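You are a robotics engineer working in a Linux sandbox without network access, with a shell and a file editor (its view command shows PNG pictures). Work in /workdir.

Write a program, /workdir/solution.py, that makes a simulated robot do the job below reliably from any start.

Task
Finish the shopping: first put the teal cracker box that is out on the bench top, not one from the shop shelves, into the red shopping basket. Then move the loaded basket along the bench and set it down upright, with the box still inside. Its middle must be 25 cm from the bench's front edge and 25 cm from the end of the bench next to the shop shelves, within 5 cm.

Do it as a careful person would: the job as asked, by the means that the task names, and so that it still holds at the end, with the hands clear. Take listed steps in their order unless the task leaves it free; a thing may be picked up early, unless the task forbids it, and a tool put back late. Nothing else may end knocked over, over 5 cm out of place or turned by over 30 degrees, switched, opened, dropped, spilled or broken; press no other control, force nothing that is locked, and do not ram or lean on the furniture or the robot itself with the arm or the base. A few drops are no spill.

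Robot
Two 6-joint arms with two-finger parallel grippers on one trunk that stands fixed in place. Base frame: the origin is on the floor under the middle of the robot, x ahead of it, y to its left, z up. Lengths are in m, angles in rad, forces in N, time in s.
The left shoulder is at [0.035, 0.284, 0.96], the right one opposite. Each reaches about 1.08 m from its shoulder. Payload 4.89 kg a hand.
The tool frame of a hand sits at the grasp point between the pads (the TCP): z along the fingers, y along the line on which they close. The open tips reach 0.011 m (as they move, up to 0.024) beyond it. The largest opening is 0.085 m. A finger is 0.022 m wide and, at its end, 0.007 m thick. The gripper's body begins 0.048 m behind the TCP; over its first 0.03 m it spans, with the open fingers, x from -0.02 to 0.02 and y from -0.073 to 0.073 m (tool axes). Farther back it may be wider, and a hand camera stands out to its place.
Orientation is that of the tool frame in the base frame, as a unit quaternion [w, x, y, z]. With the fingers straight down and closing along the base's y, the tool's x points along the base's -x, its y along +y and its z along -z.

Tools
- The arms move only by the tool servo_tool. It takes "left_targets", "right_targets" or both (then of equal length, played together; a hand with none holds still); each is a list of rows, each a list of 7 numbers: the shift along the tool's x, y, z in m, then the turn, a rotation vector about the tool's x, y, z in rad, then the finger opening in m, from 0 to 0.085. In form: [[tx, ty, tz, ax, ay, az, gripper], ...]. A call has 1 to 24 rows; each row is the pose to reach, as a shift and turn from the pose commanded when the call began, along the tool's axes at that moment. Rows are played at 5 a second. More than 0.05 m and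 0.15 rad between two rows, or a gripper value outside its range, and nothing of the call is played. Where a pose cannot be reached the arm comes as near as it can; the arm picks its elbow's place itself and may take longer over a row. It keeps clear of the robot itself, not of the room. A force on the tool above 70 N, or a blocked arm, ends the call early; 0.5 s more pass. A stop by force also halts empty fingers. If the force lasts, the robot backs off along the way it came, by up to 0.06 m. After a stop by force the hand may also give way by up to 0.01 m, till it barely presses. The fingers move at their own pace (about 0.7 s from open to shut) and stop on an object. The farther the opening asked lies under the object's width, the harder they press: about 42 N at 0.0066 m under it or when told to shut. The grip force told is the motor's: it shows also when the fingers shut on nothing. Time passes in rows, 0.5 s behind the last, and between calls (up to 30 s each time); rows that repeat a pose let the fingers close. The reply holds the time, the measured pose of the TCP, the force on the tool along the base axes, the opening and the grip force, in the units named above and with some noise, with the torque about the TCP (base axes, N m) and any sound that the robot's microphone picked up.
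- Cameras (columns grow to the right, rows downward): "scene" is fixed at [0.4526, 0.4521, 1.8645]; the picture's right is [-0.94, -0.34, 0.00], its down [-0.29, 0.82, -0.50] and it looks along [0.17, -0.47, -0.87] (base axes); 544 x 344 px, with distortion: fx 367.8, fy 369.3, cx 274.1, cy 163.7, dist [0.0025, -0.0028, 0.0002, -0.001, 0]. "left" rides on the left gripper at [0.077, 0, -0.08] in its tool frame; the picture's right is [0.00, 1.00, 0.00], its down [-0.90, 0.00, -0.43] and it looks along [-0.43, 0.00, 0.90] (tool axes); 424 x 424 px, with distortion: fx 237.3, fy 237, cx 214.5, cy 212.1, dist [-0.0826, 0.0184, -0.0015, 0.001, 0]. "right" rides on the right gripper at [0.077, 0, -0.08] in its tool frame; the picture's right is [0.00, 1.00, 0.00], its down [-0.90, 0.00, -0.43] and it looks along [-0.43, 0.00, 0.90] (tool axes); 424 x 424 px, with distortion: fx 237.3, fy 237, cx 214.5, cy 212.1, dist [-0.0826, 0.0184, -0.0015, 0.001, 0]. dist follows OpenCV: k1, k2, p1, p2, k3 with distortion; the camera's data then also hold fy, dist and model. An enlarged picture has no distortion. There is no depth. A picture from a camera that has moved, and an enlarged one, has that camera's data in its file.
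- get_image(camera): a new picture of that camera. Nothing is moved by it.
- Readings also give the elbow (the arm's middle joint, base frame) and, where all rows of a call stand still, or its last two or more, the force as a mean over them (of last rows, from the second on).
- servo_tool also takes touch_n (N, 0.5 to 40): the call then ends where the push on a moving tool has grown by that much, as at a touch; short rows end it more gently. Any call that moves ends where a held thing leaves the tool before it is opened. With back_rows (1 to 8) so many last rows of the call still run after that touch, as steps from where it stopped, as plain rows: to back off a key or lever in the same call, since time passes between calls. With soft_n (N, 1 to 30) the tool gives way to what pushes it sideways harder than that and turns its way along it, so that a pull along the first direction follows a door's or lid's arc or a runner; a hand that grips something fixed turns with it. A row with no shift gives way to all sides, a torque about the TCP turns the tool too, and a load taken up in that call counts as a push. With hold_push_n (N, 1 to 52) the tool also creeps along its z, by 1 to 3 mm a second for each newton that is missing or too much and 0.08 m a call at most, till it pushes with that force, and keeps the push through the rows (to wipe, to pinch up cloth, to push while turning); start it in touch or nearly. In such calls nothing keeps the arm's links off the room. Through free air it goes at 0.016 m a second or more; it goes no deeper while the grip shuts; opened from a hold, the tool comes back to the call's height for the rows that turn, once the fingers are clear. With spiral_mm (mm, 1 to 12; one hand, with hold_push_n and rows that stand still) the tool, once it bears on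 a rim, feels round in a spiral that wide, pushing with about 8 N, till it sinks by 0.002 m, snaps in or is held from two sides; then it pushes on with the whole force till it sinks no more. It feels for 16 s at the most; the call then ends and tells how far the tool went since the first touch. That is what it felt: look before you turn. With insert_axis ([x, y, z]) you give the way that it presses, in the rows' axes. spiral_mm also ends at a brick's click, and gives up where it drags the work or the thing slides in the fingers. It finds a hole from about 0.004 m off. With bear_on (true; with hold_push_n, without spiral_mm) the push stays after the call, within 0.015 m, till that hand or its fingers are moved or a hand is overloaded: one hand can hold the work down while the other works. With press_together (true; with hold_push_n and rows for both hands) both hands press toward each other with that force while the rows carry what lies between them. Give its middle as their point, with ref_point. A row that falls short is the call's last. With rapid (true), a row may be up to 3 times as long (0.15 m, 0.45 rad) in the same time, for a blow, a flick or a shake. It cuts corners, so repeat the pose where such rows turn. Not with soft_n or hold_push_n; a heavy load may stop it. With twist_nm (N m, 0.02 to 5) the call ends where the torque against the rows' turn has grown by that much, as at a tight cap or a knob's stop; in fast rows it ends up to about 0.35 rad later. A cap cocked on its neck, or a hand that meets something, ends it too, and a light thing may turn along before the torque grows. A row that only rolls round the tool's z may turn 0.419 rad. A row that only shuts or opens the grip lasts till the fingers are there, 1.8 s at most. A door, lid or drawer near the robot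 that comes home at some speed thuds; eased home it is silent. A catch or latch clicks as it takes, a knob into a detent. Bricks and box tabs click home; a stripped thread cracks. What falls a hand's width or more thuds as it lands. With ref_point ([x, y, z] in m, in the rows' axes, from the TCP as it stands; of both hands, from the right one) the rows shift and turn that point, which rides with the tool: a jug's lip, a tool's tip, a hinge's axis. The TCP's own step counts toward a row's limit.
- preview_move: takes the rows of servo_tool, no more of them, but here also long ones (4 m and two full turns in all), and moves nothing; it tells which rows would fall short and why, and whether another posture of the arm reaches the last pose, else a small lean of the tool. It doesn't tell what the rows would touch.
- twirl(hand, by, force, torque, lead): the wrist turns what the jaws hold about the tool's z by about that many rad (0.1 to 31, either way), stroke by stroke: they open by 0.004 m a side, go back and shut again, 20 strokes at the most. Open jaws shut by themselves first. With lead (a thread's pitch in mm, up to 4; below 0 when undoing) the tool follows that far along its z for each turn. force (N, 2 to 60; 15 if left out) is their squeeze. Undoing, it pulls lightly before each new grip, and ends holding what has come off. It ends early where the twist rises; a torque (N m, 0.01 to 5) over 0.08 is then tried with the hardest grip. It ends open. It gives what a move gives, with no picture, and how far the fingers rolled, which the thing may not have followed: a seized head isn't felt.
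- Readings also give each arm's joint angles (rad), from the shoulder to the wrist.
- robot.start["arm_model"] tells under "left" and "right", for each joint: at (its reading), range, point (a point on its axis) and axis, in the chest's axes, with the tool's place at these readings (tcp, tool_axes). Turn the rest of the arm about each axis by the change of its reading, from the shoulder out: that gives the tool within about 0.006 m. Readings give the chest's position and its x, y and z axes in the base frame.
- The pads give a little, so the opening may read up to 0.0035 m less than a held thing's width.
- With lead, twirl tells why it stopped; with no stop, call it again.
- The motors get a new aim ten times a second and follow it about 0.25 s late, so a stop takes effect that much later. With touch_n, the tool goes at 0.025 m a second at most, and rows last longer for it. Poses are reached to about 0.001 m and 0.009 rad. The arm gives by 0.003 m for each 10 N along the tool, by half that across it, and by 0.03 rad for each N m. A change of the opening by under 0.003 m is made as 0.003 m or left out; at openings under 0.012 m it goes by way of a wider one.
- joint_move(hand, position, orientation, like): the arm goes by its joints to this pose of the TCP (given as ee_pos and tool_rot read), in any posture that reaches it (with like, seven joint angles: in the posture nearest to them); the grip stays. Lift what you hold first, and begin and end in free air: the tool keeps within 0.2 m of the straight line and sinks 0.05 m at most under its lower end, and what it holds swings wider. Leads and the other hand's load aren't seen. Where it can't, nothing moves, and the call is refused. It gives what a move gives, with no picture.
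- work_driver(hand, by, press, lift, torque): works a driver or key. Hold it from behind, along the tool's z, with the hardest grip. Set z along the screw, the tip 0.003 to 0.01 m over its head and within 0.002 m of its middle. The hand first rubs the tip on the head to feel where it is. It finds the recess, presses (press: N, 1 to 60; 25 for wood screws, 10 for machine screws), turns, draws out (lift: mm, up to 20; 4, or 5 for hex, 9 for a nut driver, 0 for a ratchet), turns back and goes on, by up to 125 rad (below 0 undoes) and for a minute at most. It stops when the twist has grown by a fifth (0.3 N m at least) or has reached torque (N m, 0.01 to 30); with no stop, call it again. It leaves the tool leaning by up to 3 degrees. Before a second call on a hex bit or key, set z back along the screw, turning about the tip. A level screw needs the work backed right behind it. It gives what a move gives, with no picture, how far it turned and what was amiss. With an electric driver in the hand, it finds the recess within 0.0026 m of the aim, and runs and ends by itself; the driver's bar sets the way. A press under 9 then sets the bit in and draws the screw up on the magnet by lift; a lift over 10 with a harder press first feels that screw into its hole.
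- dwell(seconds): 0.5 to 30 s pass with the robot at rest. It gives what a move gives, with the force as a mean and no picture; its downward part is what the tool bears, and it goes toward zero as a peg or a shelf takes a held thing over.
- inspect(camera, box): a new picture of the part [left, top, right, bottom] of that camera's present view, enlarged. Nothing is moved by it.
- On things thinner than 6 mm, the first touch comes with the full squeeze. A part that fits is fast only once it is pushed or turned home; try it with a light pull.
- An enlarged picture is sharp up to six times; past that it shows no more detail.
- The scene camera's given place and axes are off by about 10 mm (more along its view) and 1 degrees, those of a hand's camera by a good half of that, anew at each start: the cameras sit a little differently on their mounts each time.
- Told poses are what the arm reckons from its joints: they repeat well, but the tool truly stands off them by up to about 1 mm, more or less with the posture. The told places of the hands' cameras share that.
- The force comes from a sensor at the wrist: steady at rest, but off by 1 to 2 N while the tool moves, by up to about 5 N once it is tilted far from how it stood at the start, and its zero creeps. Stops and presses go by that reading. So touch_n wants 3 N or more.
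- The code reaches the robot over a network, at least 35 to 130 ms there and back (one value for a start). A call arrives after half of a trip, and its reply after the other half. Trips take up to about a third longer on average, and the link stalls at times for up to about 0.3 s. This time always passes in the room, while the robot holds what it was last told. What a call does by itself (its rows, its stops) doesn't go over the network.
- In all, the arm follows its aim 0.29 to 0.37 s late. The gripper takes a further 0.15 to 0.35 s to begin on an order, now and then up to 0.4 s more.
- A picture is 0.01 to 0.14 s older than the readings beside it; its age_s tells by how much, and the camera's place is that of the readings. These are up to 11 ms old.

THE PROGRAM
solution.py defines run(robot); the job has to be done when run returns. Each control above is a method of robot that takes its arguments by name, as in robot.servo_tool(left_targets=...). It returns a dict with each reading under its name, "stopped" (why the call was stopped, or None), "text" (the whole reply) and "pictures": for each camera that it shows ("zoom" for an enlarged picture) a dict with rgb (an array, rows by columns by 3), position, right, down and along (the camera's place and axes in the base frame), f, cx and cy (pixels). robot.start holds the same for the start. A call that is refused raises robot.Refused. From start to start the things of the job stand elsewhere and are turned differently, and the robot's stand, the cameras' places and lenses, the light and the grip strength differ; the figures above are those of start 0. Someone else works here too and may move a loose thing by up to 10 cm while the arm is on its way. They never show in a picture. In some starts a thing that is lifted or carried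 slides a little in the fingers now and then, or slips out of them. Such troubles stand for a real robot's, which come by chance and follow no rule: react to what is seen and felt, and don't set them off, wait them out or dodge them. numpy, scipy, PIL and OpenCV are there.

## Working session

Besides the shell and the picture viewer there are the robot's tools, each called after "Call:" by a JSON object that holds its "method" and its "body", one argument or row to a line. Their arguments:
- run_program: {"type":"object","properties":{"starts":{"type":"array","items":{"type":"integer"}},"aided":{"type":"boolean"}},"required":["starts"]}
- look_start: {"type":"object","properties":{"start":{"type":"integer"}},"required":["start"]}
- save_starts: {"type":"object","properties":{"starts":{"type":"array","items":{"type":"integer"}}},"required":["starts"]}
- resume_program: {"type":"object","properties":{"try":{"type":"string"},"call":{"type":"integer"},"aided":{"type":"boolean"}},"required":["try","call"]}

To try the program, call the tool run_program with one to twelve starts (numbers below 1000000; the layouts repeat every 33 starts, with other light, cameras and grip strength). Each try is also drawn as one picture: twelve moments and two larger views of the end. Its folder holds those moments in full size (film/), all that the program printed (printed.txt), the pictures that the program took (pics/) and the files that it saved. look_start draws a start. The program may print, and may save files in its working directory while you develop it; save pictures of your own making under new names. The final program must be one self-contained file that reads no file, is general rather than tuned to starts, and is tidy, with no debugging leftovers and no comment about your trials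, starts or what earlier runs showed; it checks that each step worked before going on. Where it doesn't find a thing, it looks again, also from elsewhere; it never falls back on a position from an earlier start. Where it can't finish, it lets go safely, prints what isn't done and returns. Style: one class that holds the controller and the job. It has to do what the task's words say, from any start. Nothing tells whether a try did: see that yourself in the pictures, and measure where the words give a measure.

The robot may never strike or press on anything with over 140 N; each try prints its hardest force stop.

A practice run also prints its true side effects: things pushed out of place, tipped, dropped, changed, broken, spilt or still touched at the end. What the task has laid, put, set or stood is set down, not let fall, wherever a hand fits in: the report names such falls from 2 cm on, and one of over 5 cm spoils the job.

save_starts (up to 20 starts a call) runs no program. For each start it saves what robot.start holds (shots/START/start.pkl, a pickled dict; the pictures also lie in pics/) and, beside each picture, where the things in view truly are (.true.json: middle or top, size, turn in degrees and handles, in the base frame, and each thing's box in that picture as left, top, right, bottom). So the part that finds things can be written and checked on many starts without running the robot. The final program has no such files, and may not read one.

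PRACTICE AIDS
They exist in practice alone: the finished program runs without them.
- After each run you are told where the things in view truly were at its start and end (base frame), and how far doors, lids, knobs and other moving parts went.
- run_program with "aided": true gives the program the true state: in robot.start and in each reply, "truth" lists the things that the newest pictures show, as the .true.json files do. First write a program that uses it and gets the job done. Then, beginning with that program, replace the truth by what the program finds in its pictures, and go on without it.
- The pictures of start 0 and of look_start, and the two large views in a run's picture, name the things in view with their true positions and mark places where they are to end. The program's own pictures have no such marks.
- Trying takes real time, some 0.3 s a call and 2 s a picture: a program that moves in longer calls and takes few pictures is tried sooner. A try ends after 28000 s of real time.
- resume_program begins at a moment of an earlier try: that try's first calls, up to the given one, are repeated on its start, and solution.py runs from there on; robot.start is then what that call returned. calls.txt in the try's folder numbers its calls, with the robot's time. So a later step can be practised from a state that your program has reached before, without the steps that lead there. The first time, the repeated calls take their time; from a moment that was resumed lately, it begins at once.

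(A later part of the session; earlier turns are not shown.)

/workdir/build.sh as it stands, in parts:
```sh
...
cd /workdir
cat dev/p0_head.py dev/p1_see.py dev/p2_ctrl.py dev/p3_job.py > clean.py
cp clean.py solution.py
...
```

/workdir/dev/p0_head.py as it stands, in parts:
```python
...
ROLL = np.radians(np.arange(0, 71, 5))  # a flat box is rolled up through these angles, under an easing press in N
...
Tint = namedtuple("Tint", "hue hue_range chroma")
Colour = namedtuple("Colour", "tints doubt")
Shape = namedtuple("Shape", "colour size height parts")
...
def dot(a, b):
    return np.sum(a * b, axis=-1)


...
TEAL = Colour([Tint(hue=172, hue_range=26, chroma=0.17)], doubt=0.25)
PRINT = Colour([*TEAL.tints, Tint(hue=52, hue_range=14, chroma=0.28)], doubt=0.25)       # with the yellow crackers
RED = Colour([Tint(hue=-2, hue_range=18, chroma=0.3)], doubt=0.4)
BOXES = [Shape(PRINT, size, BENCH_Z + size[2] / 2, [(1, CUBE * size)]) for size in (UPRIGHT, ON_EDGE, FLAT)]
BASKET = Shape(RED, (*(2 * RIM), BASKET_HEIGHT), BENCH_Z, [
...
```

```bash
cd /workdir && sed -n 420,800p solution.py
```

```text
        colour, points = coloured(view, shape.colour), placed(pose, shape.parts[0][1])
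        mask = outline(view, points)
        wider = cv2.dilate(mask, np.ones((21, 21))) > cv2.dilate(mask, np.ones((9, 9)))
        whole += cv2.contourArea(cv2.convexHull(np.float32(pixels(view.eye, view.matrix, points))))
        seen += np.sum(mask * view.free)
        inside += np.sum(mask * colour)
        around += np.sum(wider * view.free)
        outside += np.sum(wider * colour)
    return seen / whole, inside / (seen + 100), outside / (around + 100)


def sight(views, shapes, last=None, bench_end=np.inf):
    """The shape and pose that explain the views best, or None.

    Near ties go to the first shape, and of two equal turns to the one nearer the last pose.
    """
    found = []
    for shape in shapes:
        guesses = [] if last is None else [level(*last[:2, 3], shape.height, yaw_of(last))]
        guesses += guesses_from(views, shape, bench_end)
        if guesses:
            pose, score = fit(views, shape, guesses)
            found.append((score * (1.1 if shape is shapes[0] else 1), shape, pose))
    if not found:
        return None
    score, shape, pose = max(found, key=lambda result: result[0])
    if last is not None and dot(pose[:3, 0], last[:3, 0]) < 0:
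        pose = pose @ frame(turn=np.pi * UP)
    return Sighting(shape, pose, *agreement(views, shape, pose)) if score > 100 else None


def certain(sighting, seen):
    """Whether a sighting fits its pictures well, with at least that share of the thing in view."""
    return (sighting is not None and sighting.seen > seen and sighting.spill < 0.08
            and sighting.match > (0.32 if sighting.shape.size == FLAT else 0.42))       # the box's back is half white


def in_place(views, shape, pose, slack):
    """Whether close views show the shape's colour at this pose, and its main patch stays within the outline."""
    points = shape.parts[0][1]
    wider = placed(pose, points + slack * np.sign(points) * [1, 1, 0])
    for view in views:
        _, labels = cv2.connectedComponents(np.uint8(coloured(view, shape.colour) > 0.5))
        areas = np.bincount(labels.ravel(), minlength=2)[1:]
        if np.sum(outline(view, wider)[labels == 1 + np.argmax(areas)]) <= 0.95 * areas.max():
            return False
    return agreement(views, shape, pose)[1] > 0.25


def bench_corner(view, beyond):
    """The bench's front corner past y = `beyond`: two sharp edges round a plain patch. Also how clear it is."""
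    cell, run = 0.003, 80
    x, y = np.meshgrid(np.arange(0.15, 1.0, cell), np.arange(1.1, beyond - run * cell, -cell), indexing="ij")
    at = np.float32(pixels(view.eye, view.matrix, np.stack([x, y, 0 * x + BENCH_Z], axis=-1)))
    clear = cv2.erode(np.uint8(view.free & (coloured(view, RED) < 0.1)), np.ones((11, 11)))
    clear = cv2.erode(cv2.remap(clear, at, None, cv2.INTER_NEAREST), np.ones((7, 7)))[..., None]
    red, green, blue = cv2.split(np.log(cv2.remap(view.rgb, at, None, cv2.INTER_LINEAR) + 20))
    tones = np.dstack([green, 3 * (red - blue)])
    edges, inside = [], 0.002
    for axis in (0, 1):
        slopes = np.clip(gaussian_filter1d(gaussian_filter1d(tones, 1.2, axis, order=1), 2, 1 - axis), -0.03, 0.03)
        slopes = uniform_filter1d(slopes * clear, run, 1 - axis, origin=-run // 2)
        edge = np.linalg.norm(slopes, axis=-1) - np.linalg.norm(gaussian_filter1d(slopes, 4, axis), axis=-1)
        edges.append(np.maximum(edge, 0))
        inside += np.roll(maximum_filter1d(edges[-1], 50, axis, origin=-25), -4, axis)
    clarity = np.sqrt(edges[0] * edges[1]) / inside * uniform_filter(np.float32(clear[..., 0]), 50, origin=-25)
    clarity[y < beyond] = 0
    best = np.unravel_index(np.argmax(clarity), clarity.shape)
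    return np.array([x[best], y[best]]), clarity[best]


class Shopper:
    """Controller of the two arms, and the job."""

    def __init__(self, robot):
        self.robot = robot
        self.reading = robot.start
        chest = np.array(robot.start["chest position"])
        self.limb = {hand: limb_from(robot.start["arm_model"][hand], chest) for hand in HANDS}
        self.aim = {hand: self.measured(hand) for hand in HANDS}
        self.opening = dict.fromkeys(HANDS, OPEN)
        self.mount = dict.fromkeys(HANDS, CAMERA)
        self.unloaded = {}              # for each hand that is at a grip, its upward force before it took hold
        self.release = OPEN             # the opening with which it came there
        self.variety = 0                # after setbacks, views and grips other than the best get their turn
        self.random = np.random.default_rng(0)
        self.corner = None
        self.basket = None
        self.box = None
        self.box_shape = BOXES[0]
        self.fallen = False             # the box has slipped, and has not been set down since

    # ------------------------------------------------------------ moving

    def measured(self, hand):
        w, x, y, z = self.reading[hand + "_tool_rot"]
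        return frame(self.reading[hand + "_ee_pos"], Rotation.from_quat([x, y, z, w]).as_rotvec())

    def play(self, paths, **options):
        """Run hands through their poses, one to a row, while the other keeps its aim. False if a call was stopped."""
        count = len(next(iter(paths.values())))
        paths = {hand: paths.get(hand, np.array([self.aim[hand]] * count)) for hand in HANDS}
        for first in range(0, count, 24):
            steps = {hand: offset_to(self.aim[hand], paths[hand][first:first + 24]) for hand in HANDS}
            rows = {hand + "_targets": [[*row, self.opening[hand]] for row in np.hstack(steps[hand]).tolist()]
                    for hand in HANDS}
            self.reading = self.robot.servo_tool(**rows, **options)
            self.aim = {hand: self.aim_after(hand, paths[hand][:first + 24][-1]) for hand in HANDS}
            if self.reading["stopped"]:
                return False
        return True

    def aim_after(self, hand, goal):
        """The commanded pose after a call: its goal, a place on the way there after a touch, or where the hand is."""
        if not self.reading["stopped"]:
            return goal
        if "row's line" not in self.reading["stopped"]:
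            return self.measured(hand)
        (way, turn), (gone, _) = offset_to(self.aim[hand], goal), offset_to(self.aim[hand], self.measured(hand))
        share = dot(gone, way) / (dot(way, way) + 1e-9)
        return self.aim[hand] @ frame(share * way, share * turn)

    def sweep(self, paths, step=0.045, **options):
        """Follow finely drawn paths together from where the hands are, starting and ending gently."""
        paths = {hand: np.concatenate([[self.aim[hand]], path]) for hand, path in paths.items()}
        paces = [np.maximum(np.linalg.norm(shift, axis=-1) / step, np.linalg.norm(turn, axis=-1) / (3 * step))
                 for shift, turn in (offset_to(path[:-1], path[1:]) for path in paths.values())]
        way = np.concatenate([[0], np.cumsum(np.max(paces, axis=0) + 1e-9)])
        at = np.interp(eased(int(1.5 * way[-1]) + 1) * way[-1], way, np.arange(len(way)))
        before = np.minimum(at.astype(int), len(way) - 2)
        share = (at - before)[:, None]
        rows = {}
        for hand, path in paths.items():
            shift, turn = offset_to(path[before], path[before + 1])
            rows[hand] = path[before] @ frame(shift * share, turn * share)
        return self.play(rows, **options)

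    def line(self, goals, step=0.03, **options):
        return self.sweep({hand: [goal] for hand, goal in goals.items()}, step, **options)

    def set_fingers(self, hands, opening):
        self.opening.update(dict.fromkeys(hands, opening))
        self.play({hand: np.array([self.aim[hand]] * 3) for hand in hands})

    def upward_forces(self, hands):
        self.reading = self.robot.dwell(seconds=0.6)
        return {hand: self.reading[hand + "_mean force"][2] for hand in hands}

    def route(self, goals):
        """Paths through free air to the goals, directly or by a detour; None if there are none."""
        now = {hand: joints_for(self.limb[hand], self.aim[hand])[0] for hand in HANDS}
        ends = {hand: joints_for(self.limb[hand], goals.get(hand, self.aim[hand]))[0] for hand in HANDS}
        for way in ("direct", "high", "parked"):
            arms = {}
            for hand in HANDS:
                middle = (now[hand] + ends[hand]) / 2
                if hand in goals and way == "high":
                    middle[1] -= 0.2
                if hand in goals and way == "parked":
                    middle[:5] = joints_for(self.limb[hand], PARKED[hand])[0][:5]
                joints = np.concatenate([np.linspace(now[hand], middle, 30), np.linspace(middle, ends[hand], 30)])
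                arms[hand] = arm_at(self.limb[hand], joints)
            gaps = [self.clearance(*arms[hand][1:]).min(axis=-1) for hand in goals]
            gaps += [arms[hand][0][:, 2, 3] - BENCH_Z - UPRIGHT[2] - 0.03 for hand in goals]
            gaps.append(gap_between(arms["left"][1:], arms["right"][1:]) - 0.015)
            if all(gap.min() > min(0.02, gap[0] - 0.003, gap[-1] - 0.003) for gap in gaps):
                return {hand: arms[hand][0] for hand in goals}
        return None

    def park(self):
        """Bring the empty hands out of the way, the one that is free to go first."""
        for hand in HANDS + HANDS:
            if hand not in self.unloaded and apart(self.aim[hand], PARKED[hand])[0] > 0.01:
                paths = self.route({hand: PARKED[hand]})
                if paths is not None:
                    self.sweep(paths)

    def travel(self, goals):
        """Bring empty hands to the goals; if the arms are in each other's way, they are parked first."""
        for _ in range(3):
            for hand in goals:
                shift, turn = apart(self.aim[hand], self.measured(hand))
                if shift > 0.005 or turn > 0.015:
                    self.aim[hand] = self.measured(hand)
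            paths = self.route(goals)
            if paths is None:
                self.park()
            elif not self.sweep(paths):
                raise Trouble("an arm met something on its way")
            elif all(apart(self.measured(hand), goal)[0] < 0.005 for hand, goal in goals.items()):
                return
        raise Trouble("an arm did not get to its place")

    # ------------------------------------------------------------ holding

    def reach_for(self, grips):
        """Feel the way from the standoffs to the grips."""
        self.unloaded, self.release = self.upward_forces(grips), min(self.opening.values())
        self.line(grips, touch_n=7)
        if any(apart(self.aim[hand], grip)[0] > 0.006 for hand, grip in grips.items()):
            raise Trouble("a hand met something on the way to its grip")

    def holds(self, hand):
        """Whether something keeps the fingers from closing as far as they were told."""
        return self.reading[hand + "_gripper_width"] > max(self.opening[hand] + 0.001, 0.006)

    def bring(self, paths, step, **options):
        """Move what the hands hold."""
        arrived = self.sweep(paths, step, **options)
        if not all(self.holds(hand) for hand in paths):
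            raise Slip("the load slipped out of the fingers")
        if not arrived:
            raise Trouble("the load met something on its way")

    def lowered(self, bearing, depth):
        """The gripping hands, lowered; a basket that hangs from only one of them turns down about its far foot."""
        motion = frame(-depth * UP)
        if len(bearing) < len(self.unloaded):
            high, low = self.aim[bearing[0]][:3, 3], self.aim[OTHER[bearing[0]]][:3, 3]
            lever = 0.75 * (high - low) * [1, 1, 0]
            foot = np.append((high - lever)[:2], BENCH_Z)
            motion = frame(foot, np.cross(UP, lever) * depth / dot(lever, lever)) @ frame(-foot)
        return {hand: motion @ self.aim[hand] for hand in self.unloaded}

    def set_down(self):
        """Lower the gripping hands until their load stands and they no longer bear its weight."""
        touched = False
        for _ in range(14):
            forces = self.upward_forces(self.unloaded)
            bearing = [hand for hand in forces if forces[hand] < self.unloaded[hand] - 2]
            if not bearing:
                return
            if touched:
                self.line(self.lowered(bearing, 0.003))
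            else:
                touched = not self.line(self.lowered(bearing, LOW_LIFT + 0.012), 0.006, touch_n=4)

    def let_go(self):
        """Set down whatever is held, open the fingers and draw the hands back once nothing hangs on them."""
        hands = list(self.unloaded)
        if hands:
            self.set_down()
            self.set_fingers(hands, self.release)
            self.set_down()
            self.unloaded = {}
            self.line({hand: standoff(self.aim[hand]) for hand in hands})
        self.opening = dict.fromkeys(HANDS, OPEN)

    # ------------------------------------------------------------ planning

    def furniture_gaps(self, points):
        """Gaps from points to the furniture; until the bench is found, to all that lies below the basket's height."""
        if self.corner is None:
            return points[..., 2] - BENCH_Z - HANDLE_TOP + np.maximum(0.35 - points[..., 0], 0) * 3
        places = (points - self.corner)[..., None, :]
        return np.maximum(FURNITURE[:, 0] - places, places - FURNITURE[:, 1]).max(axis=-1).min(axis=-1)

    def clearance(self, middles, radii, basket=None):
        """Gaps from each of an arm's balls to the furniture and the basket."""
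        gaps = self.furniture_gaps(middles)
        basket = self.basket if basket is None else basket
        if basket is not None:
            inside = placed(np.linalg.inv(basket), middles)
            above = np.maximum(inside[..., 2] - HANDLE_TOP + 0.006, 0)
            gaps = np.minimum(gaps, np.hypot(wall_distance(inside), above) - 0.006)
        return gaps - radii

    def strain(self, hand, paths, basket=None, finger_slack=0.008):
        """How near paths come to the arm's limits and to things (inf beyond them); and the arm's balls."""
        joints, spare = joints_for(self.limb[hand], paths)
        _, middles, radii = arm_at(self.limb[hand], joints)
        gaps = self.clearance(middles, radii, basket)
        gaps[..., -FINGER_BALLS:] += finger_slack
        gap = gaps.min(axis=-1)
        cost = (15 * np.maximum(0.06 - spare, 0) + 15 * np.maximum(0.025 - gap, 0)
                + np.maximum(np.abs(joints[..., 4]) - 0.7, 0) + np.maximum(np.abs(joints[..., 5]) - 2.7, 0))
        cost = np.where((spare > 0.008) & (gap > 0.004), cost, np.inf).max(axis=-1)
        wraps = np.any(np.abs(np.diff(joints[..., 5], axis=-1)) > np.pi, axis=-1)
        return np.where(wraps, np.inf, cost + self.variety * self.random.random(cost.shape)), (middles, radii)

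    def balls(self, hand, poses):
        """The balls of an arm at all these poses, as one set."""
        _, middles, radii = arm_at(self.limb[hand], joints_for(self.limb[hand], np.reshape(poses, (-1, 4, 4)))[0])
        return middles.reshape(-1, 3), np.tile(radii, len(middles))

    def view_pose(self, hand, target, distance, avoid, elsewhere=False):
        """A pose from which the hand's camera looks down on target, clear of the other hand's poses `avoid`."""
        tilt, side, roll = grid(np.radians([8, 20, 32, 44]), np.radians(np.arange(0, 360, 30)),
                                np.radians(np.arange(0, 360, 30)))
        ray = np.stack([np.sin(tilt) * np.cos(side), np.sin(tilt) * np.sin(side), -np.cos(tilt)], axis=-1)
        eyes = aimed(target - distance * ray, ray, np.stack([np.cos(roll), np.sin(roll), 0 * roll], axis=-1))
        poses = eyes @ frame(turn=-0.24 * AHEAD) @ np.linalg.inv(CAMERA)
        cost, (middles, radii) = self.strain(hand, poses[:, None])
        gap = gap_between((middles[:, 0], radii), self.balls(OTHER[hand], avoid))
        moves = joints_for(self.limb[hand], poses)[0] - joints_for(self.limb[hand], self.aim[hand])[0]
        cost = cost + 1.5 * tilt**2 + 0.08 * np.abs(moves).sum(axis=-1) + 5 * np.maximum(0.12 - gap, 0)
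        cost[(gap < 0.04) | (poses[:, 2, 3] < BENCH_Z + HANDLE_TOP + 0.06)] = np.inf
        if elsewhere:
            cost[np.linalg.norm(eyes[:, :3, 3] - (self.aim[hand] @ CAMERA)[:3, 3], axis=-1) < 0.14] = np.inf
        return poses[np.argmin(cost)] if np.isfinite(cost.min()) else None

    def gap_to_rim(self, poses):
        """Level gaps from the box at these poses to the basket's rim."""
        return rim_distance(placed(np.linalg.inv(self.basket) @ poses, GIRTH * self.box_shape.size)).min(axis=-1)

    def beside_basket(self, poses, gap):
        """Poses of the box, pushed away from the basket's middle until they keep that gap to its rim."""
        away = unit((poses - self.basket)[..., :3, 3] * [1, 1, 0])
        for _ in range(4):
            poses = frame(away * np.maximum(gap - self.gap_to_rim(poses), 0)[..., None]) @ poses
        return poses

    def plan_approaches(self, turns):
        """Ways of the box, low over the bench, to several places beside the basket for each turn; and their costs.

        A way may run along the bench for a while before it goes inward and round.
        """
        start = raised(self.box, BOX_LIFT)
        bearings, delays = grid(np.radians(np.arange(-150, -59, 15)), [0, 0.2, 0.35, 0.5])
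        x, y = self.basket[:2, 3:] + 0.2 * np.array([np.cos(bearings), np.sin(bearings)])
        ends = self.beside_basket(level(x, y, start[2, 3], yaw_of(start) + turns[:, None]), RIM_GAP)
        shift_x, shift_y = np.moveaxis((ends - start)[..., :2, 3:], -2, 0)
        shares = np.linspace(0, 1, 25)
        late = np.clip((shares - delays[:, None]) / (1 - delays[:, None]), 0, 1)
        ways = self.beside_basket(level(start[0, 3] + shift_x * late, start[1, 3] + shift_y * shares, start[2, 3],
                                        yaw_of(start) + turns[:, None, None] * late), 0.025)
        gaps = self.furniture_gaps(placed(ways, GIRTH * self.box_shape.size)).min(axis=-1)
        grazing = np.maximum(np.minimum(gaps[..., :1], 0.025) - gaps, 0).max(axis=-1)
        brink = np.maximum(self.corner[0] + 0.17 - ways[..., 12::12, 0, 3], 0).sum(axis=-1)
        length = np.linalg.norm(np.diff(ways[..., :3, 3], axis=-2), axis=-1).sum(axis=-1)
        return ways[:, :, ::3], 100 * grazing + 6 * brink + 0.5 * length + 0.06 * np.abs(turns[:, None])

    def box_grips(self, hand):
        """Grips across the box's top, leaning as the reach asks, each with its cost."""
        top = UP * (self.box_shape.size[2] / 2 + BASKET_FLOOR * self.in_basket(self.box))
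        for lean, side in product(np.radians([0, 15, 25, 35, 45, -15]), (1, -1)):
            grip = pinch(top, -UP, side * AHEAD, lean, 0.028)
            way = np.linspace(standoff(self.box @ grip), self.box @ grip, 5)
            yield grip, self.strain(hand, way)[0] + 1.2 * lean**2

    def spots_in_basket(self, hand, grip, turns, room, height):
        """For each turn of the held box, poses within `room` of the basket's middle; and their costs."""
        size = self.box_shape.size
        yaws = yaw_of(self.box) + turns - yaw_of(self.basket)
        extent = np.stack([np.abs(np.cos(yaws)), np.abs(np.sin(yaws))], axis=-1)
        play = room - (extent * size[0] + extent[:, ::-1] * size[1]) / 2
        xy = play[:, None] * np.stack(grid(*[[0, -0.5, 0.5, -1, 1]] * 2), axis=-1)
        poses = self.basket @ level(xy[..., 0], xy[..., 1], height + size[2] / 2, yaws[:, None])
        costs = self.strain(hand, (poses @ grip)[:, :, None])[0] + 4 * np.linalg.norm(xy, axis=-1)
        return poses, np.where(play.min(axis=-1, keepdims=True) > 0, costs, np.inf)

    def plan_loading(self):
        """The right hand's grip on the box, the box's way to the basket, and its way over the rim; or None."""
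        turns = np.radians(np.arange(-150, 151, 15))
        approaches, approach_costs = self.plan_approaches(turns)
        tops = raised(approaches[:, :, -1], HANDLE_TOP + RIM_GAP - BOX_LIFT)
        least, best = np.inf, None
        for grip, cost in self.box_grips("right"):
            if cost >= least:
                continue
            ends = []
            for room, height in ((RIM - 0.055, HANDLE_TOP + RIM_GAP), (FOOT - 0.03, BASKET_FLOOR)):
                poses, costs = self.spots_in_basket("right", grip, turns, room, height)
                ends.append(poses[np.arange(len(turns)), np.argmin(costs, axis=1)])
                cost = cost + costs.min(axis=1, keepdims=True)
            crossings = np.linspace(tops, ends[0][:, None], 3, axis=2)
            ways = np.concatenate([np.broadcast_to(self.box, tops.shape)[:, :, None], approaches, crossings], axis=2)
            costs = (cost + approach_costs + self.strain("right", ways @ grip)[0]
                     + np.linalg.norm((ends[0][:, None] - tops)[..., :3, 3], axis=-1))
            turn, place = np.unravel_index(np.argmin(costs), costs.shape)
            if costs[turn, place] < least:
                crossing = np.array([*crossings[turn, place], raised(ends[1][turn], LOW_LIFT)])
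                least, best = costs[turn, place], (grip, approaches[turn, place], crossing)
        return best

    def better_place_for_basket(self):
        """The nearest place on the bench at which the basket can be loaded."""
        trial = copy(self)
        for shift in sorted(product((0, -0.05, -0.1), (0.06, 0, -0.06, -0.12), [0]), key=np.linalg.norm)[1:]:
            trial.basket = frame(shift) @ self.basket
            on_bench = placed(trial.basket, ring(FOOT, 0.025, 0))[:, 0].min() > self.corner[0]
```

```bash
cd /workdir && sed -n 800,1120p solution.py
```

```text
            on_bench = placed(trial.basket, ring(FOOT, 0.025, 0))[:, 0].min() > self.corner[0]
            if on_bench and trial.gap_to_rim(self.box) > 0.03 and trial.plan_loading() is not None:
                return trial.basket[:3, 3]
        raise Trouble("the hand cannot bring the box to the basket")

    def plan_rolling(self):
        """A hand, a side with room to which it rolls the flat box up, and its way."""
        stances = np.radians([(0, 25), (0, 15), (0, 5), (90, 25), (-90, 25), (90, 15), (-90, 15), (180, 25)])
        least, best = np.inf, None
        for hand, out, (turn, lean) in product(HANDS, (self.box[:3, 1], -self.box[:3, 1]), stances):
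            way = rolling(self.box, out, turn, lean)
            away = frame(0.02 * out) @ way[-1]
            cost = self.strain(hand, np.array([standoff(way[0]), *way, away, standoff(away)]), finger_slack=0.045)[0]
            cost += 0.2 * abs(turn) - lean
            if cost < least and away[0, 3] > self.corner[0] + 0.04 and self.furniture_gaps(away[:3, 3]) > 0:
                least, best = cost, (hand, out, way)
        if best is None:
            raise Trouble("the box lies flat, and there is no room to roll it up")
        return best

    def plan_restanding(self):
        """A hand, its grip on the box in the basket, and the box's way to the basket's middle; or None."""
        if self.box_shape.size == FLAT:
            return None
        turns = np.radians([0, 15, -15, 30, -30, 45, -45])
        least, best = np.inf, None
        for hand in HANDS:
            for grip, cost in self.box_grips(hand):
                poses, costs = self.spots_in_basket(hand, grip, turns, FOOT - 0.015, 0)
                costs = costs + cost + 0.3 * np.abs(turns[:, None])
                if costs.min() < least:
                    end = poses[np.unravel_index(np.argmin(costs), costs.shape)]
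                    least, best = costs.min(), (hand, grip, raised(np.array([self.box, end]), LOW_LIFT))
        return best

    def carry_path(self, goal, turn, shares):
        """Poses of the basket from where it stands to the goal; it turns only once it is out in the open."""
        start = self.basket[:3, 3]
        return level(start[0] + (goal[0] - start[0]) * np.minimum(2 * shares, 1),
                     start[1] + (goal[1] - start[1]) * shares, BENCH_Z,
                     yaw_of(self.basket) + turn * np.clip(1.5 * shares - 0.5, 0, 1))

    def rim_grips(self):
        """Spots on the rim that are clear of the box, grips for each (in the basket's frame), and their costs."""
        spots, outward = [], []
        for way in (AHEAD, LEFT, -AHEAD, -LEFT):
            along = np.cross(UP, way)
            half = RIM_MIDDLE @ np.abs(along[:2]) - RIM_CORNER - 0.008
            for share in np.linspace(-1, 1, 2 * int(half / 0.015) + 1):
                spots.append(way * np.append(RIM_MIDDLE, 0) + along * half * share + UP * BASKET_HEIGHT)
                outward.append(way)
        in_box = placed(np.linalg.inv(self.box) @ self.basket, np.array(spots))
        clear = np.linalg.norm(np.maximum(np.abs(in_box) - np.divide(self.box_shape.size, 2), 0), axis=-1) > 0.05
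        spots, outward = np.array(spots)[clear, None], np.array(outward)[clear, None]
        sides, leans = grid([1, -1], np.radians([0, 15, 25, 35, 42, 50, -15, -25]))
        down = -np.cos(WALL_LEAN) * UP - np.sin(WALL_LEAN) * outward
        grips = pinch(spots, down, np.cross(UP, outward) * sides[:, None], leans, 0.031)
        return spots[:, 0], grips, np.where(leans < 0, 1.3, 0.8) * leans**2

    def plan_carry(self, goal):
        """Two grips on the rim with the load's middle between them, and how far the basket turns on its way."""
        spots, grips, lean_costs = self.rim_grips()
        balance = BOX_SHARE * (np.linalg.inv(self.basket) @ self.box)[:3, 3] * self.in_basket(self.box)
        rays = (spots - balance) * [1, 1, 0]
        spans = np.linalg.norm(rays[:, None] - rays, axis=-1)
        askew = np.abs(np.cross(rays[:, None], rays)[..., 2]) / np.maximum(spans, 1e-6)
        pair_costs = np.where((spans > 0.25) & (askew < 0.03), 1500 * askew**2, np.inf)
        backs = frame(np.outer([-HOVER, 0, 0, 0, 0, 0, -HOVER], UP))
        least, best = np.inf, None
        for turn in np.radians([0, 15, -15, 30, -30, 45, -45, 65, -65, 90, -90]):
            if 0.7 * abs(turn) > least:
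                break
            baskets = self.carry_path(goal, turn, np.array([0, 0, 0.25, 0.5, 0.75, 1, 1]))
            baskets[1:-1, 2, 3] += BASKET_LIFT
            costs, chosen, arms = {}, {}, {}
            for hand in HANDS:
                cost, (middles, radii) = self.strain(hand, baskets @ grips[:, :, None] @ backs, baskets, np.inf)
                pick = np.arange(len(spots)), np.argmin(cost + lean_costs, axis=1)
                costs[hand], chosen[hand], arms[hand] = (cost + lean_costs)[pick], grips[pick], middles[pick]
            pairs = pair_costs + costs["left"][:, None] + costs["right"] + 0.7 * abs(turn)
            for left, right in np.argwhere(pairs < least):
                gap = gap_between((arms["left"][left], radii), (arms["right"][right], radii)).min()
                cost = pairs[left, right] + 10 * max(0.08 - gap, 0)
                if gap > 0.03 and cost < least:
                    least, best = cost, ({"left": chosen["left"][left], "right": chosen["right"][right]}, turn)
        if best is None:
            raise Trouble("the hands cannot carry the basket from where it stands")
        return best

    # ------------------------------------------------------------ looking

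    def look(self, hand, past_box=False):
        """A view from the hand's camera, without what the fingers, the other arm and, if asked, the box hide."""
        other = OTHER[hand]
        blockers = [placed(self.aim[hand], part) for part in finger_parts(self.reading[hand + "_gripper_width"])]
        blockers += [middle + 1.7 * radius * CUBE for middle, radius in zip(*self.balls(other, self.aim[other]))]
        if past_box:
            blockers.append(placed(self.box, 1.15 * CUBE * self.box_shape.size))
        return view_from(self.robot.get_image(camera=hand)["pictures"][hand], self.mount[hand], blockers)

    def survey(self):
        """Learn how the cameras sit, roughly where the basket and the box are, and where the bench's corner is."""
        self.travel({"left": downward(0.53, 0.33), "right": downward(0.53, -0.33)})
        for hand in HANDS:
            pictures = [reply["pictures"][hand] for reply in (self.robot.start, self.robot.get_image(camera=hand))]
            self.mount[hand] = camera_mount(pictures, self.reading[hand + "_gripper_width"])
        views = [self.look(hand) for hand in HANDS]
        basket, box = sight(views, [BASKET]), sight(views[1:], BOXES)
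        self.basket = basket.pose if certain(basket, 0.1) else None
        self.box = box.pose if box else None
        beyond = 0.15 + (0 if self.basket is None else self.basket[1, 3])
        corners = [bench_corner(views[0], beyond)]
        for x, y in ((0.56, 0.5), (0.46, 0.42), (0.6, 0.4), (0.46, 0.62), (0.42, 0.25)):
            self.travel({"left": downward(x, y)})
            corners.append(bench_corner(self.look("left"), beyond))
            for (first, first_clarity), (second, second_clarity) in combinations(corners, 2):
                if np.linalg.norm(first - second) < 0.025 and min(first_clarity, second_clarity) > 1.5:
                    self.corner = np.append((first + second) / 2, BENCH_Z)
                    return
        raise Trouble("the bench's corner was not found")

    def search(self, hand, shapes, last, places, distance):
        """Look down on the last known place and then on the others, until two views from apart agree on the thing."""
        for place in ([] if last is None else [last[:3, 3]]) + [self.corner + [x, y, 0] for x, y in places]:
            views = []
            for _ in range(4):
                target = np.append(place[:2], BENCH_Z + 0.15)
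                pose = self.view_pose(hand, target, distance, self.aim[OTHER[hand]], elsewhere=bool(views))
                if pose is None:
                    break
                self.travel({hand: pose})
                views = views[-1:] + [self.look(hand)]
                sighting = sight(views, shapes, last, self.corner[1])
                if len(views) == 2 and certain(sighting, 0.85):
                    return sighting, views
                if sighting is None:
                    break
                place = sighting.pose[:3, 3]
        return None, None

    def find_things(self):
        """Find the basket and the box anew."""
        self.travel({"right": PARKED["right"]})
        basket, views = self.search("left", [BASKET], self.basket, product((0.25, 0.4), (-0.6, -0.3, -0.9)), 0.5)
        if basket is None:
            raise Trouble("the basket was not found")
        self.basket = basket.pose
        box = sight(views, BOXES, None, self.corner[1])
        if box is None or box.match < 0.3 or not self.in_basket(box.pose):
            last = box.pose if certain(box, 0.7) else self.box
            self.travel({"left": PARKED["left"]})
            box = self.search("right", BOXES, last, product((0.15, 0.35), (-1, -0.75, -1.25, -0.5)), 0.36)[0]
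        if box is None:
            raise Trouble("the box was not found")
        self.box, self.box_shape = box.pose, box.shape

    def in_basket(self, box):
        return rim_distance((np.linalg.inv(self.basket) @ box)[:3, 3]) < -0.02

    def look_again(self, view, shape, pose, seen):
        """The pose of a thing as a new view shows it, if it is still about where it was."""
        sighting = sight([view], [shape], pose, self.corner[1])
        if certain(sighting, seen):
            shift, turn = apart(pose, sighting.pose)
            if max(shift, turn * shape.size[0] / 2) < 0.015:
                return sighting.pose
        raise Trouble("a thing is no longer where it was")

    def confirm(self, hands, shape, pose, slack):
        if not in_place([self.look(hand) for hand in hands], shape, pose, slack):
            raise Trouble("a thing was moved while the hands came near")

    # ------------------------------------------------------------ the job

    def grip_box(self, hand, grip):
        """From its standoff, the hand takes the box by its top, no harder than needed."""
        self.box = self.look_again(self.look(hand), self.box_shape, self.box, 0.5)
        self.line({hand: standoff(self.box @ grip)})
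        self.reach_for({hand: self.box @ grip})
        self.confirm([hand], self.box_shape, self.box, 0.008)
        for opening in (0.049, 0.046, 0.043, 0.040, 0.037):
            self.set_fingers([hand], opening)
            if self.reading[hand + "_grasp_force"] > BOX_GRIP:
                break
        if not self.holds(hand) or not 0.044 < self.reading[hand + "_gripper_width"] < 0.062:
            raise Trouble("the fingers did not close on the box")

    def bring_box(self, hand, grip, way, step):
        """Move the held box through its poses, and keep track of where it is or fell."""
        try:
            self.bring({hand: way @ grip}, step)
        finally:
            self.box = self.aim[hand] @ np.linalg.inv(grip)
            self.fallen = not self.holds(hand)

    def put_box_in_basket(self, grip, approach, crossing):
        """The right hand brings the box to the basket, over the rim and down, while the left one watches the basket."""
        way = np.array([*approach[::3], *crossing]) @ grip
        watch = self.view_pose("left", self.basket[:3, 3] + 0.15 * UP, 0.5, way)
        if watch is None:
            raise Trouble("the left hand has no room to watch the basket")
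        self.travel({"left": watch, "right": standoff(self.box @ grip)})
        self.grip_box("right", grip)
        self.look_again(self.look("left", past_box=True), BASKET, self.basket, 0.3)
        gripped = self.look("right")
        self.bring_box("right", grip, approach, 0.03)
        self.look_again(self.look("left", past_box=True), BASKET, self.basket, 0.3)
        if overlap(gripped, self.look("right"), TEAL) < 0.65:
            raise Slip("the box has slid in the fingers")
        try:
            self.bring_box("right", grip, crossing, 0.047)
        except Trouble:
            if not self.fallen:
                above = raised(self.box, crossing[0, 2, 3] - self.box[2, 3])
                self.bring_box("right", grip, np.array([above, crossing[0], approach[-1]]), 0.03)
            raise
        self.let_go()

    def roll_box_up(self, hand, out, way):
        """Press on an edge of the flat box and draw it outward and down, till the box stands on its narrow side."""
        self.park()
        self.opening[hand] = 0.0
        self.travel({hand: standoff(way[0])})
        self.reach_for({hand: raised(way[0], 0.03)})
        zero = np.array(self.reading[hand + "_force"])
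        while self.reading[hand + "_force"][2] - zero[2] < ROLL_PRESS[0] - 2:
            if self.aim[hand][2, 3] < way[0, 2, 3] - 0.03:
                raise Trouble("the fingers missed the edge of the box")
            self.line({hand: raised(self.aim[hand], -0.003)})
        shift = (self.aim[hand] - way[0])[:3, 3]
        for pose, angle, press in zip(way[1:], ROLL, ROLL_PRESS[1:]):
            face = np.sin(angle) * out + np.cos(angle) * UP
            shift += face * np.clip((dot(self.reading[hand + "_force"] - zero, face) - press) / 1800, -0.003, 0.004)
            self.line({hand: frame(shift) @ pose})
        self.line({hand: frame(0.02 * out + 0.01 * UP) @ self.aim[hand]}, 0.006)
        self.let_go()
        self.find_things()
        if self.box_shape.size == FLAT:
            raise Trouble("the box still lies flat")

    def load_box(self):
        """Put the box into the basket; if the basket is in the hand's way or out of its reach, shift that first."""
        if self.box_shape.size == FLAT:
            self.roll_box_up(*self.plan_rolling())
        plan = self.plan_loading()
        if plan is None:
            self.carry_basket(self.better_place_for_basket())
        else:
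            self.put_box_in_basket(*plan)

    def restand_box(self, hand, grip, way):
        """Take up a box that has fallen into the basket, and set it down there by hand."""
        self.park()
        self.opening[hand] = NARROW
        self.travel({hand: standoff(self.box @ grip)})
        self.grip_box(hand, grip)
        self.bring_box(hand, grip, way, 0.02)
        self.let_go()

    def carry_basket(self, goal):
        """Take the basket by two sides of its rim, so that it stays level, and carry it to the goal."""
        grips, turn = self.plan_carry(goal)
        self.opening = dict.fromkeys(HANDS, RIM_OPEN)
        self.travel({hand: standoff(self.basket @ grips[hand]) for hand in HANDS})
        self.confirm(HANDS, BASKET, self.basket, 0.012)
        self.reach_for({hand: self.basket @ grips[hand] for hand in HANDS})
        self.confirm(HANDS, BASKET, self.basket, 0.012)
        self.set_fingers(HANDS, 0.0)
        if not all(self.holds(hand) and self.reading[hand + "_gripper_width"] < 0.03 for hand in HANDS):
            raise Trouble("the fingers did not close on the rim")
        path = raised(self.carry_path(goal, turn, np.linspace(0, 1, 31)), BASKET_LIFT)
        try:
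            self.bring({hand: path[:1] @ grips[hand] for hand in HANDS}, 0.008)
            self.bring({hand: path @ grips[hand] for hand in HANDS}, 0.025)
        finally:
            now = self.aim["left"] @ np.linalg.inv(grips["left"])
            self.basket = level(*now[:2, 3], BENCH_Z, yaw_of(now))
        self.let_go()

    def run(self):
        """Look, do the next step that is open, and look again, until all is done."""
        missing = "the box is not in the basket, and the basket is not at its place"
        setbacks, retakes = Counter(), 2
        for _ in range(ROUNDS):
            try:
                if self.corner is None:
                    self.survey()
                self.find_things()
                if not self.in_basket(self.box):
                    self.load_box()
                    continue
                missing = "the loaded basket is not known to stand at its place"
                off_goal = np.linalg.norm(self.basket[:3, 3] - self.corner - GOAL)
                plan = self.plan_restanding() if self.fallen and retakes else None
                if plan is not None:
                    retakes -= 1
                    self.restand_box(*plan)
                elif off_goal > GOAL_TOLERANCE:
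                    self.carry_basket(self.corner + GOAL)
                elif self.fallen:
                    missing = "the loaded basket is at its place, but the box fell into it and was not set down"
                    break
                else:
                    self.park()
                    print(f"Done: the box is in the basket, which stands {100 * off_goal:.1f} cm from its mark.")
                    return
            except (Trouble, self.robot.Refused) as trouble:
                print(f"Setback: {trouble}.")
                self.let_go()
                self.variety = min(self.variety + 0.1, 0.4)
                setbacks[str(trouble)] += not isinstance(trouble, Slip)
                if setbacks[str(trouble)] == PATIENCE:
                    break
        self.park()
        print(f"Not done: {missing}.")


def run(robot):
    Shopper(robot).run()
```

```bash
cd /workdir && cp solution.py old/solution_049_pre_tidy.py && python - <<'E'
import re
def sub(p,a,b,n=1):
    s=open(p).read(); assert s.count(a)>=1,(p,a); open(p,'w').write(s.replace(a,b))
sub('dev/p0_head.py','PRINT = Colour([*TEAL.tints, Tint(hue=52, hue_range=14, chroma=0.28)], doubt=0.25)       # with the yellow crackers','CARTON = Colour([*TEAL.tints, Tint(hue=52, hue_range=14, chroma=0.28)], doubt=0.25)      # with the yellow crackers')
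sub('dev/p0_head.py','Shape(PRINT,','Shape(CARTON,')
sub('dev/p0_head.py','CARTON','BOX_COLOURS')
E
grep -n "BOX_COLOURS\|0.013 \* face\|1800\|ROLL_PRESS" dev/p*.py; cat build.sh
```

```text
dev/p0_head.py:21:ROLL_PRESS = np.interp(ROLL, np.radians([10, 35, 70]), [21, 10, 6])
dev/p0_head.py:183:    tips = pivot + FLAT[2] * face + np.cross(0.013 * face - half_tip * back, np.cross(UP, out))
dev/p0_head.py:201:BOX_COLOURS = Colour([*TEAL.tints, Tint(hue=52, hue_range=14, chroma=0.28)], doubt=0.25)      # with the yellow crackers
dev/p0_head.py:203:BOXES = [Shape(BOX_COLOURS, size, BENCH_Z + size[2] / 2, [(1, CUBE * size)]) for size in (UPRIGHT, ON_EDGE, FLAT)]
dev/p3_job.py:138:        while self.reading[hand + "_force"][2] - zero[2] < ROLL_PRESS[0] - 2:
dev/p3_job.py:143:        for pose, angle, press in zip(way[1:], ROLL, ROLL_PRESS[1:]):
dev/p3_job.py:145:            shift += face * np.clip((dot(self.reading[hand + "_force"] - zero, face) - press) / 1800, -0.003, 0.004)
#!/bin/bash
cd /workdir
cat dev/p0_head.py dev/p1_see.py dev/p2_ctrl.py dev/p3_job.py > clean.py
cp clean.py solution.py
if [ "$1" = dev ]; then shift; cat "$@" dev/devtail.py </dev/null >> solution.py; fi
python3 -c "import solution" && wc -l solution.py
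```

```bash
cd /workdir && python - <<'E'
def sub(p,a,b):
    s=open(p).read(); assert s.count(a)==1,(p,a,s.count(a)); open(p,'w').write(s.replace(a,b))
sub('dev/p0_head.py','chroma=0.28)], doubt=0.25)      # with the yellow crackers','chroma=0.28)], doubt=0.25)     # and yellow crackers')
sub('dev/p0_head.py','ROLL_PRESS = np.interp(ROLL, np.radians([10, 35, 70]), [21, 10, 6])\n','ROLL_PRESS = np.interp(ROLL, np.radians([10, 35, 70]), [21, 10, 6])\nROLL_INSET = 0.013                      # the pressing fingertip lies this far in from the box\'s edge\nROLL_STIFFNESS = 1800                   # N/m, of the arm and the box together\n')
sub('dev/p0_head.py','np.cross(0.013 * face','np.cross(ROLL_INSET * face')
sub('dev/p3_job.py','''            shift += face * np.clip((dot(self.reading[hand + "_force"] - zero, face) - press) / 1800, -0.003, 0.004)
''','''            excess = dot(self.reading[hand + "_force"] - zero, face) - press
            shift += face * np.clip(excess / ROLL_STIFFNESS, -0.003, 0.004)
''')
E
./build.sh && awk 'length>120' solution.py; diff old/solution_049_pre_tidy.py solution.py; python -m pyflakes solution.py 2>&1 | head; md5sum solution.py; cp solution.py old/solution_050.py
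```

```text
1121 solution.py
21a22,23
> ROLL_INSET = 0.013                      # the pressing fingertip lies this far in from the box's edge
> ROLL_STIFFNESS = 1800                   # N/m, of the arm and the box together
183c185
<     tips = pivot + FLAT[2] * face + np.cross(0.013 * face - half_tip * back, np.cross(UP, out))
---
>     tips = pivot + FLAT[2] * face + np.cross(ROLL_INSET * face - half_tip * back, np.cross(UP, out))
201c203
< PRINT = Colour([*TEAL.tints, Tint(hue=52, hue_range=14, chroma=0.28)], doubt=0.25)       # with the yellow crackers
---
> BOX_COLOURS = Colour([*TEAL.tints, Tint(hue=52, hue_range=14, chroma=0.28)], doubt=0.25)     # and yellow crackers
203c205
< BOXES = [Shape(PRINT, size, BENCH_Z + size[2] / 2, [(1, CUBE * size)]) for size in (UPRIGHT, ON_EDGE, FLAT)]
---
> BOXES = [Shape(BOX_COLOURS, size, BENCH_Z + size[2] / 2, [(1, CUBE * size)]) for size in (UPRIGHT, ON_EDGE, FLAT)]
1032c1034,1035
<             shift += face * np.clip((dot(self.reading[hand + "_force"] - zero, face) - press) / 1800, -0.003, 0.004)
---
>             excess = dot(self.reading[hand + "_force"] - zero, face) - press
>             shift += face * np.clip(excess / ROLL_STIFFNESS, -0.003, 0.004)
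python3.13: No module named pyflakes
b58e49bd903ae19fba84b95ea8075529  solution.py
```

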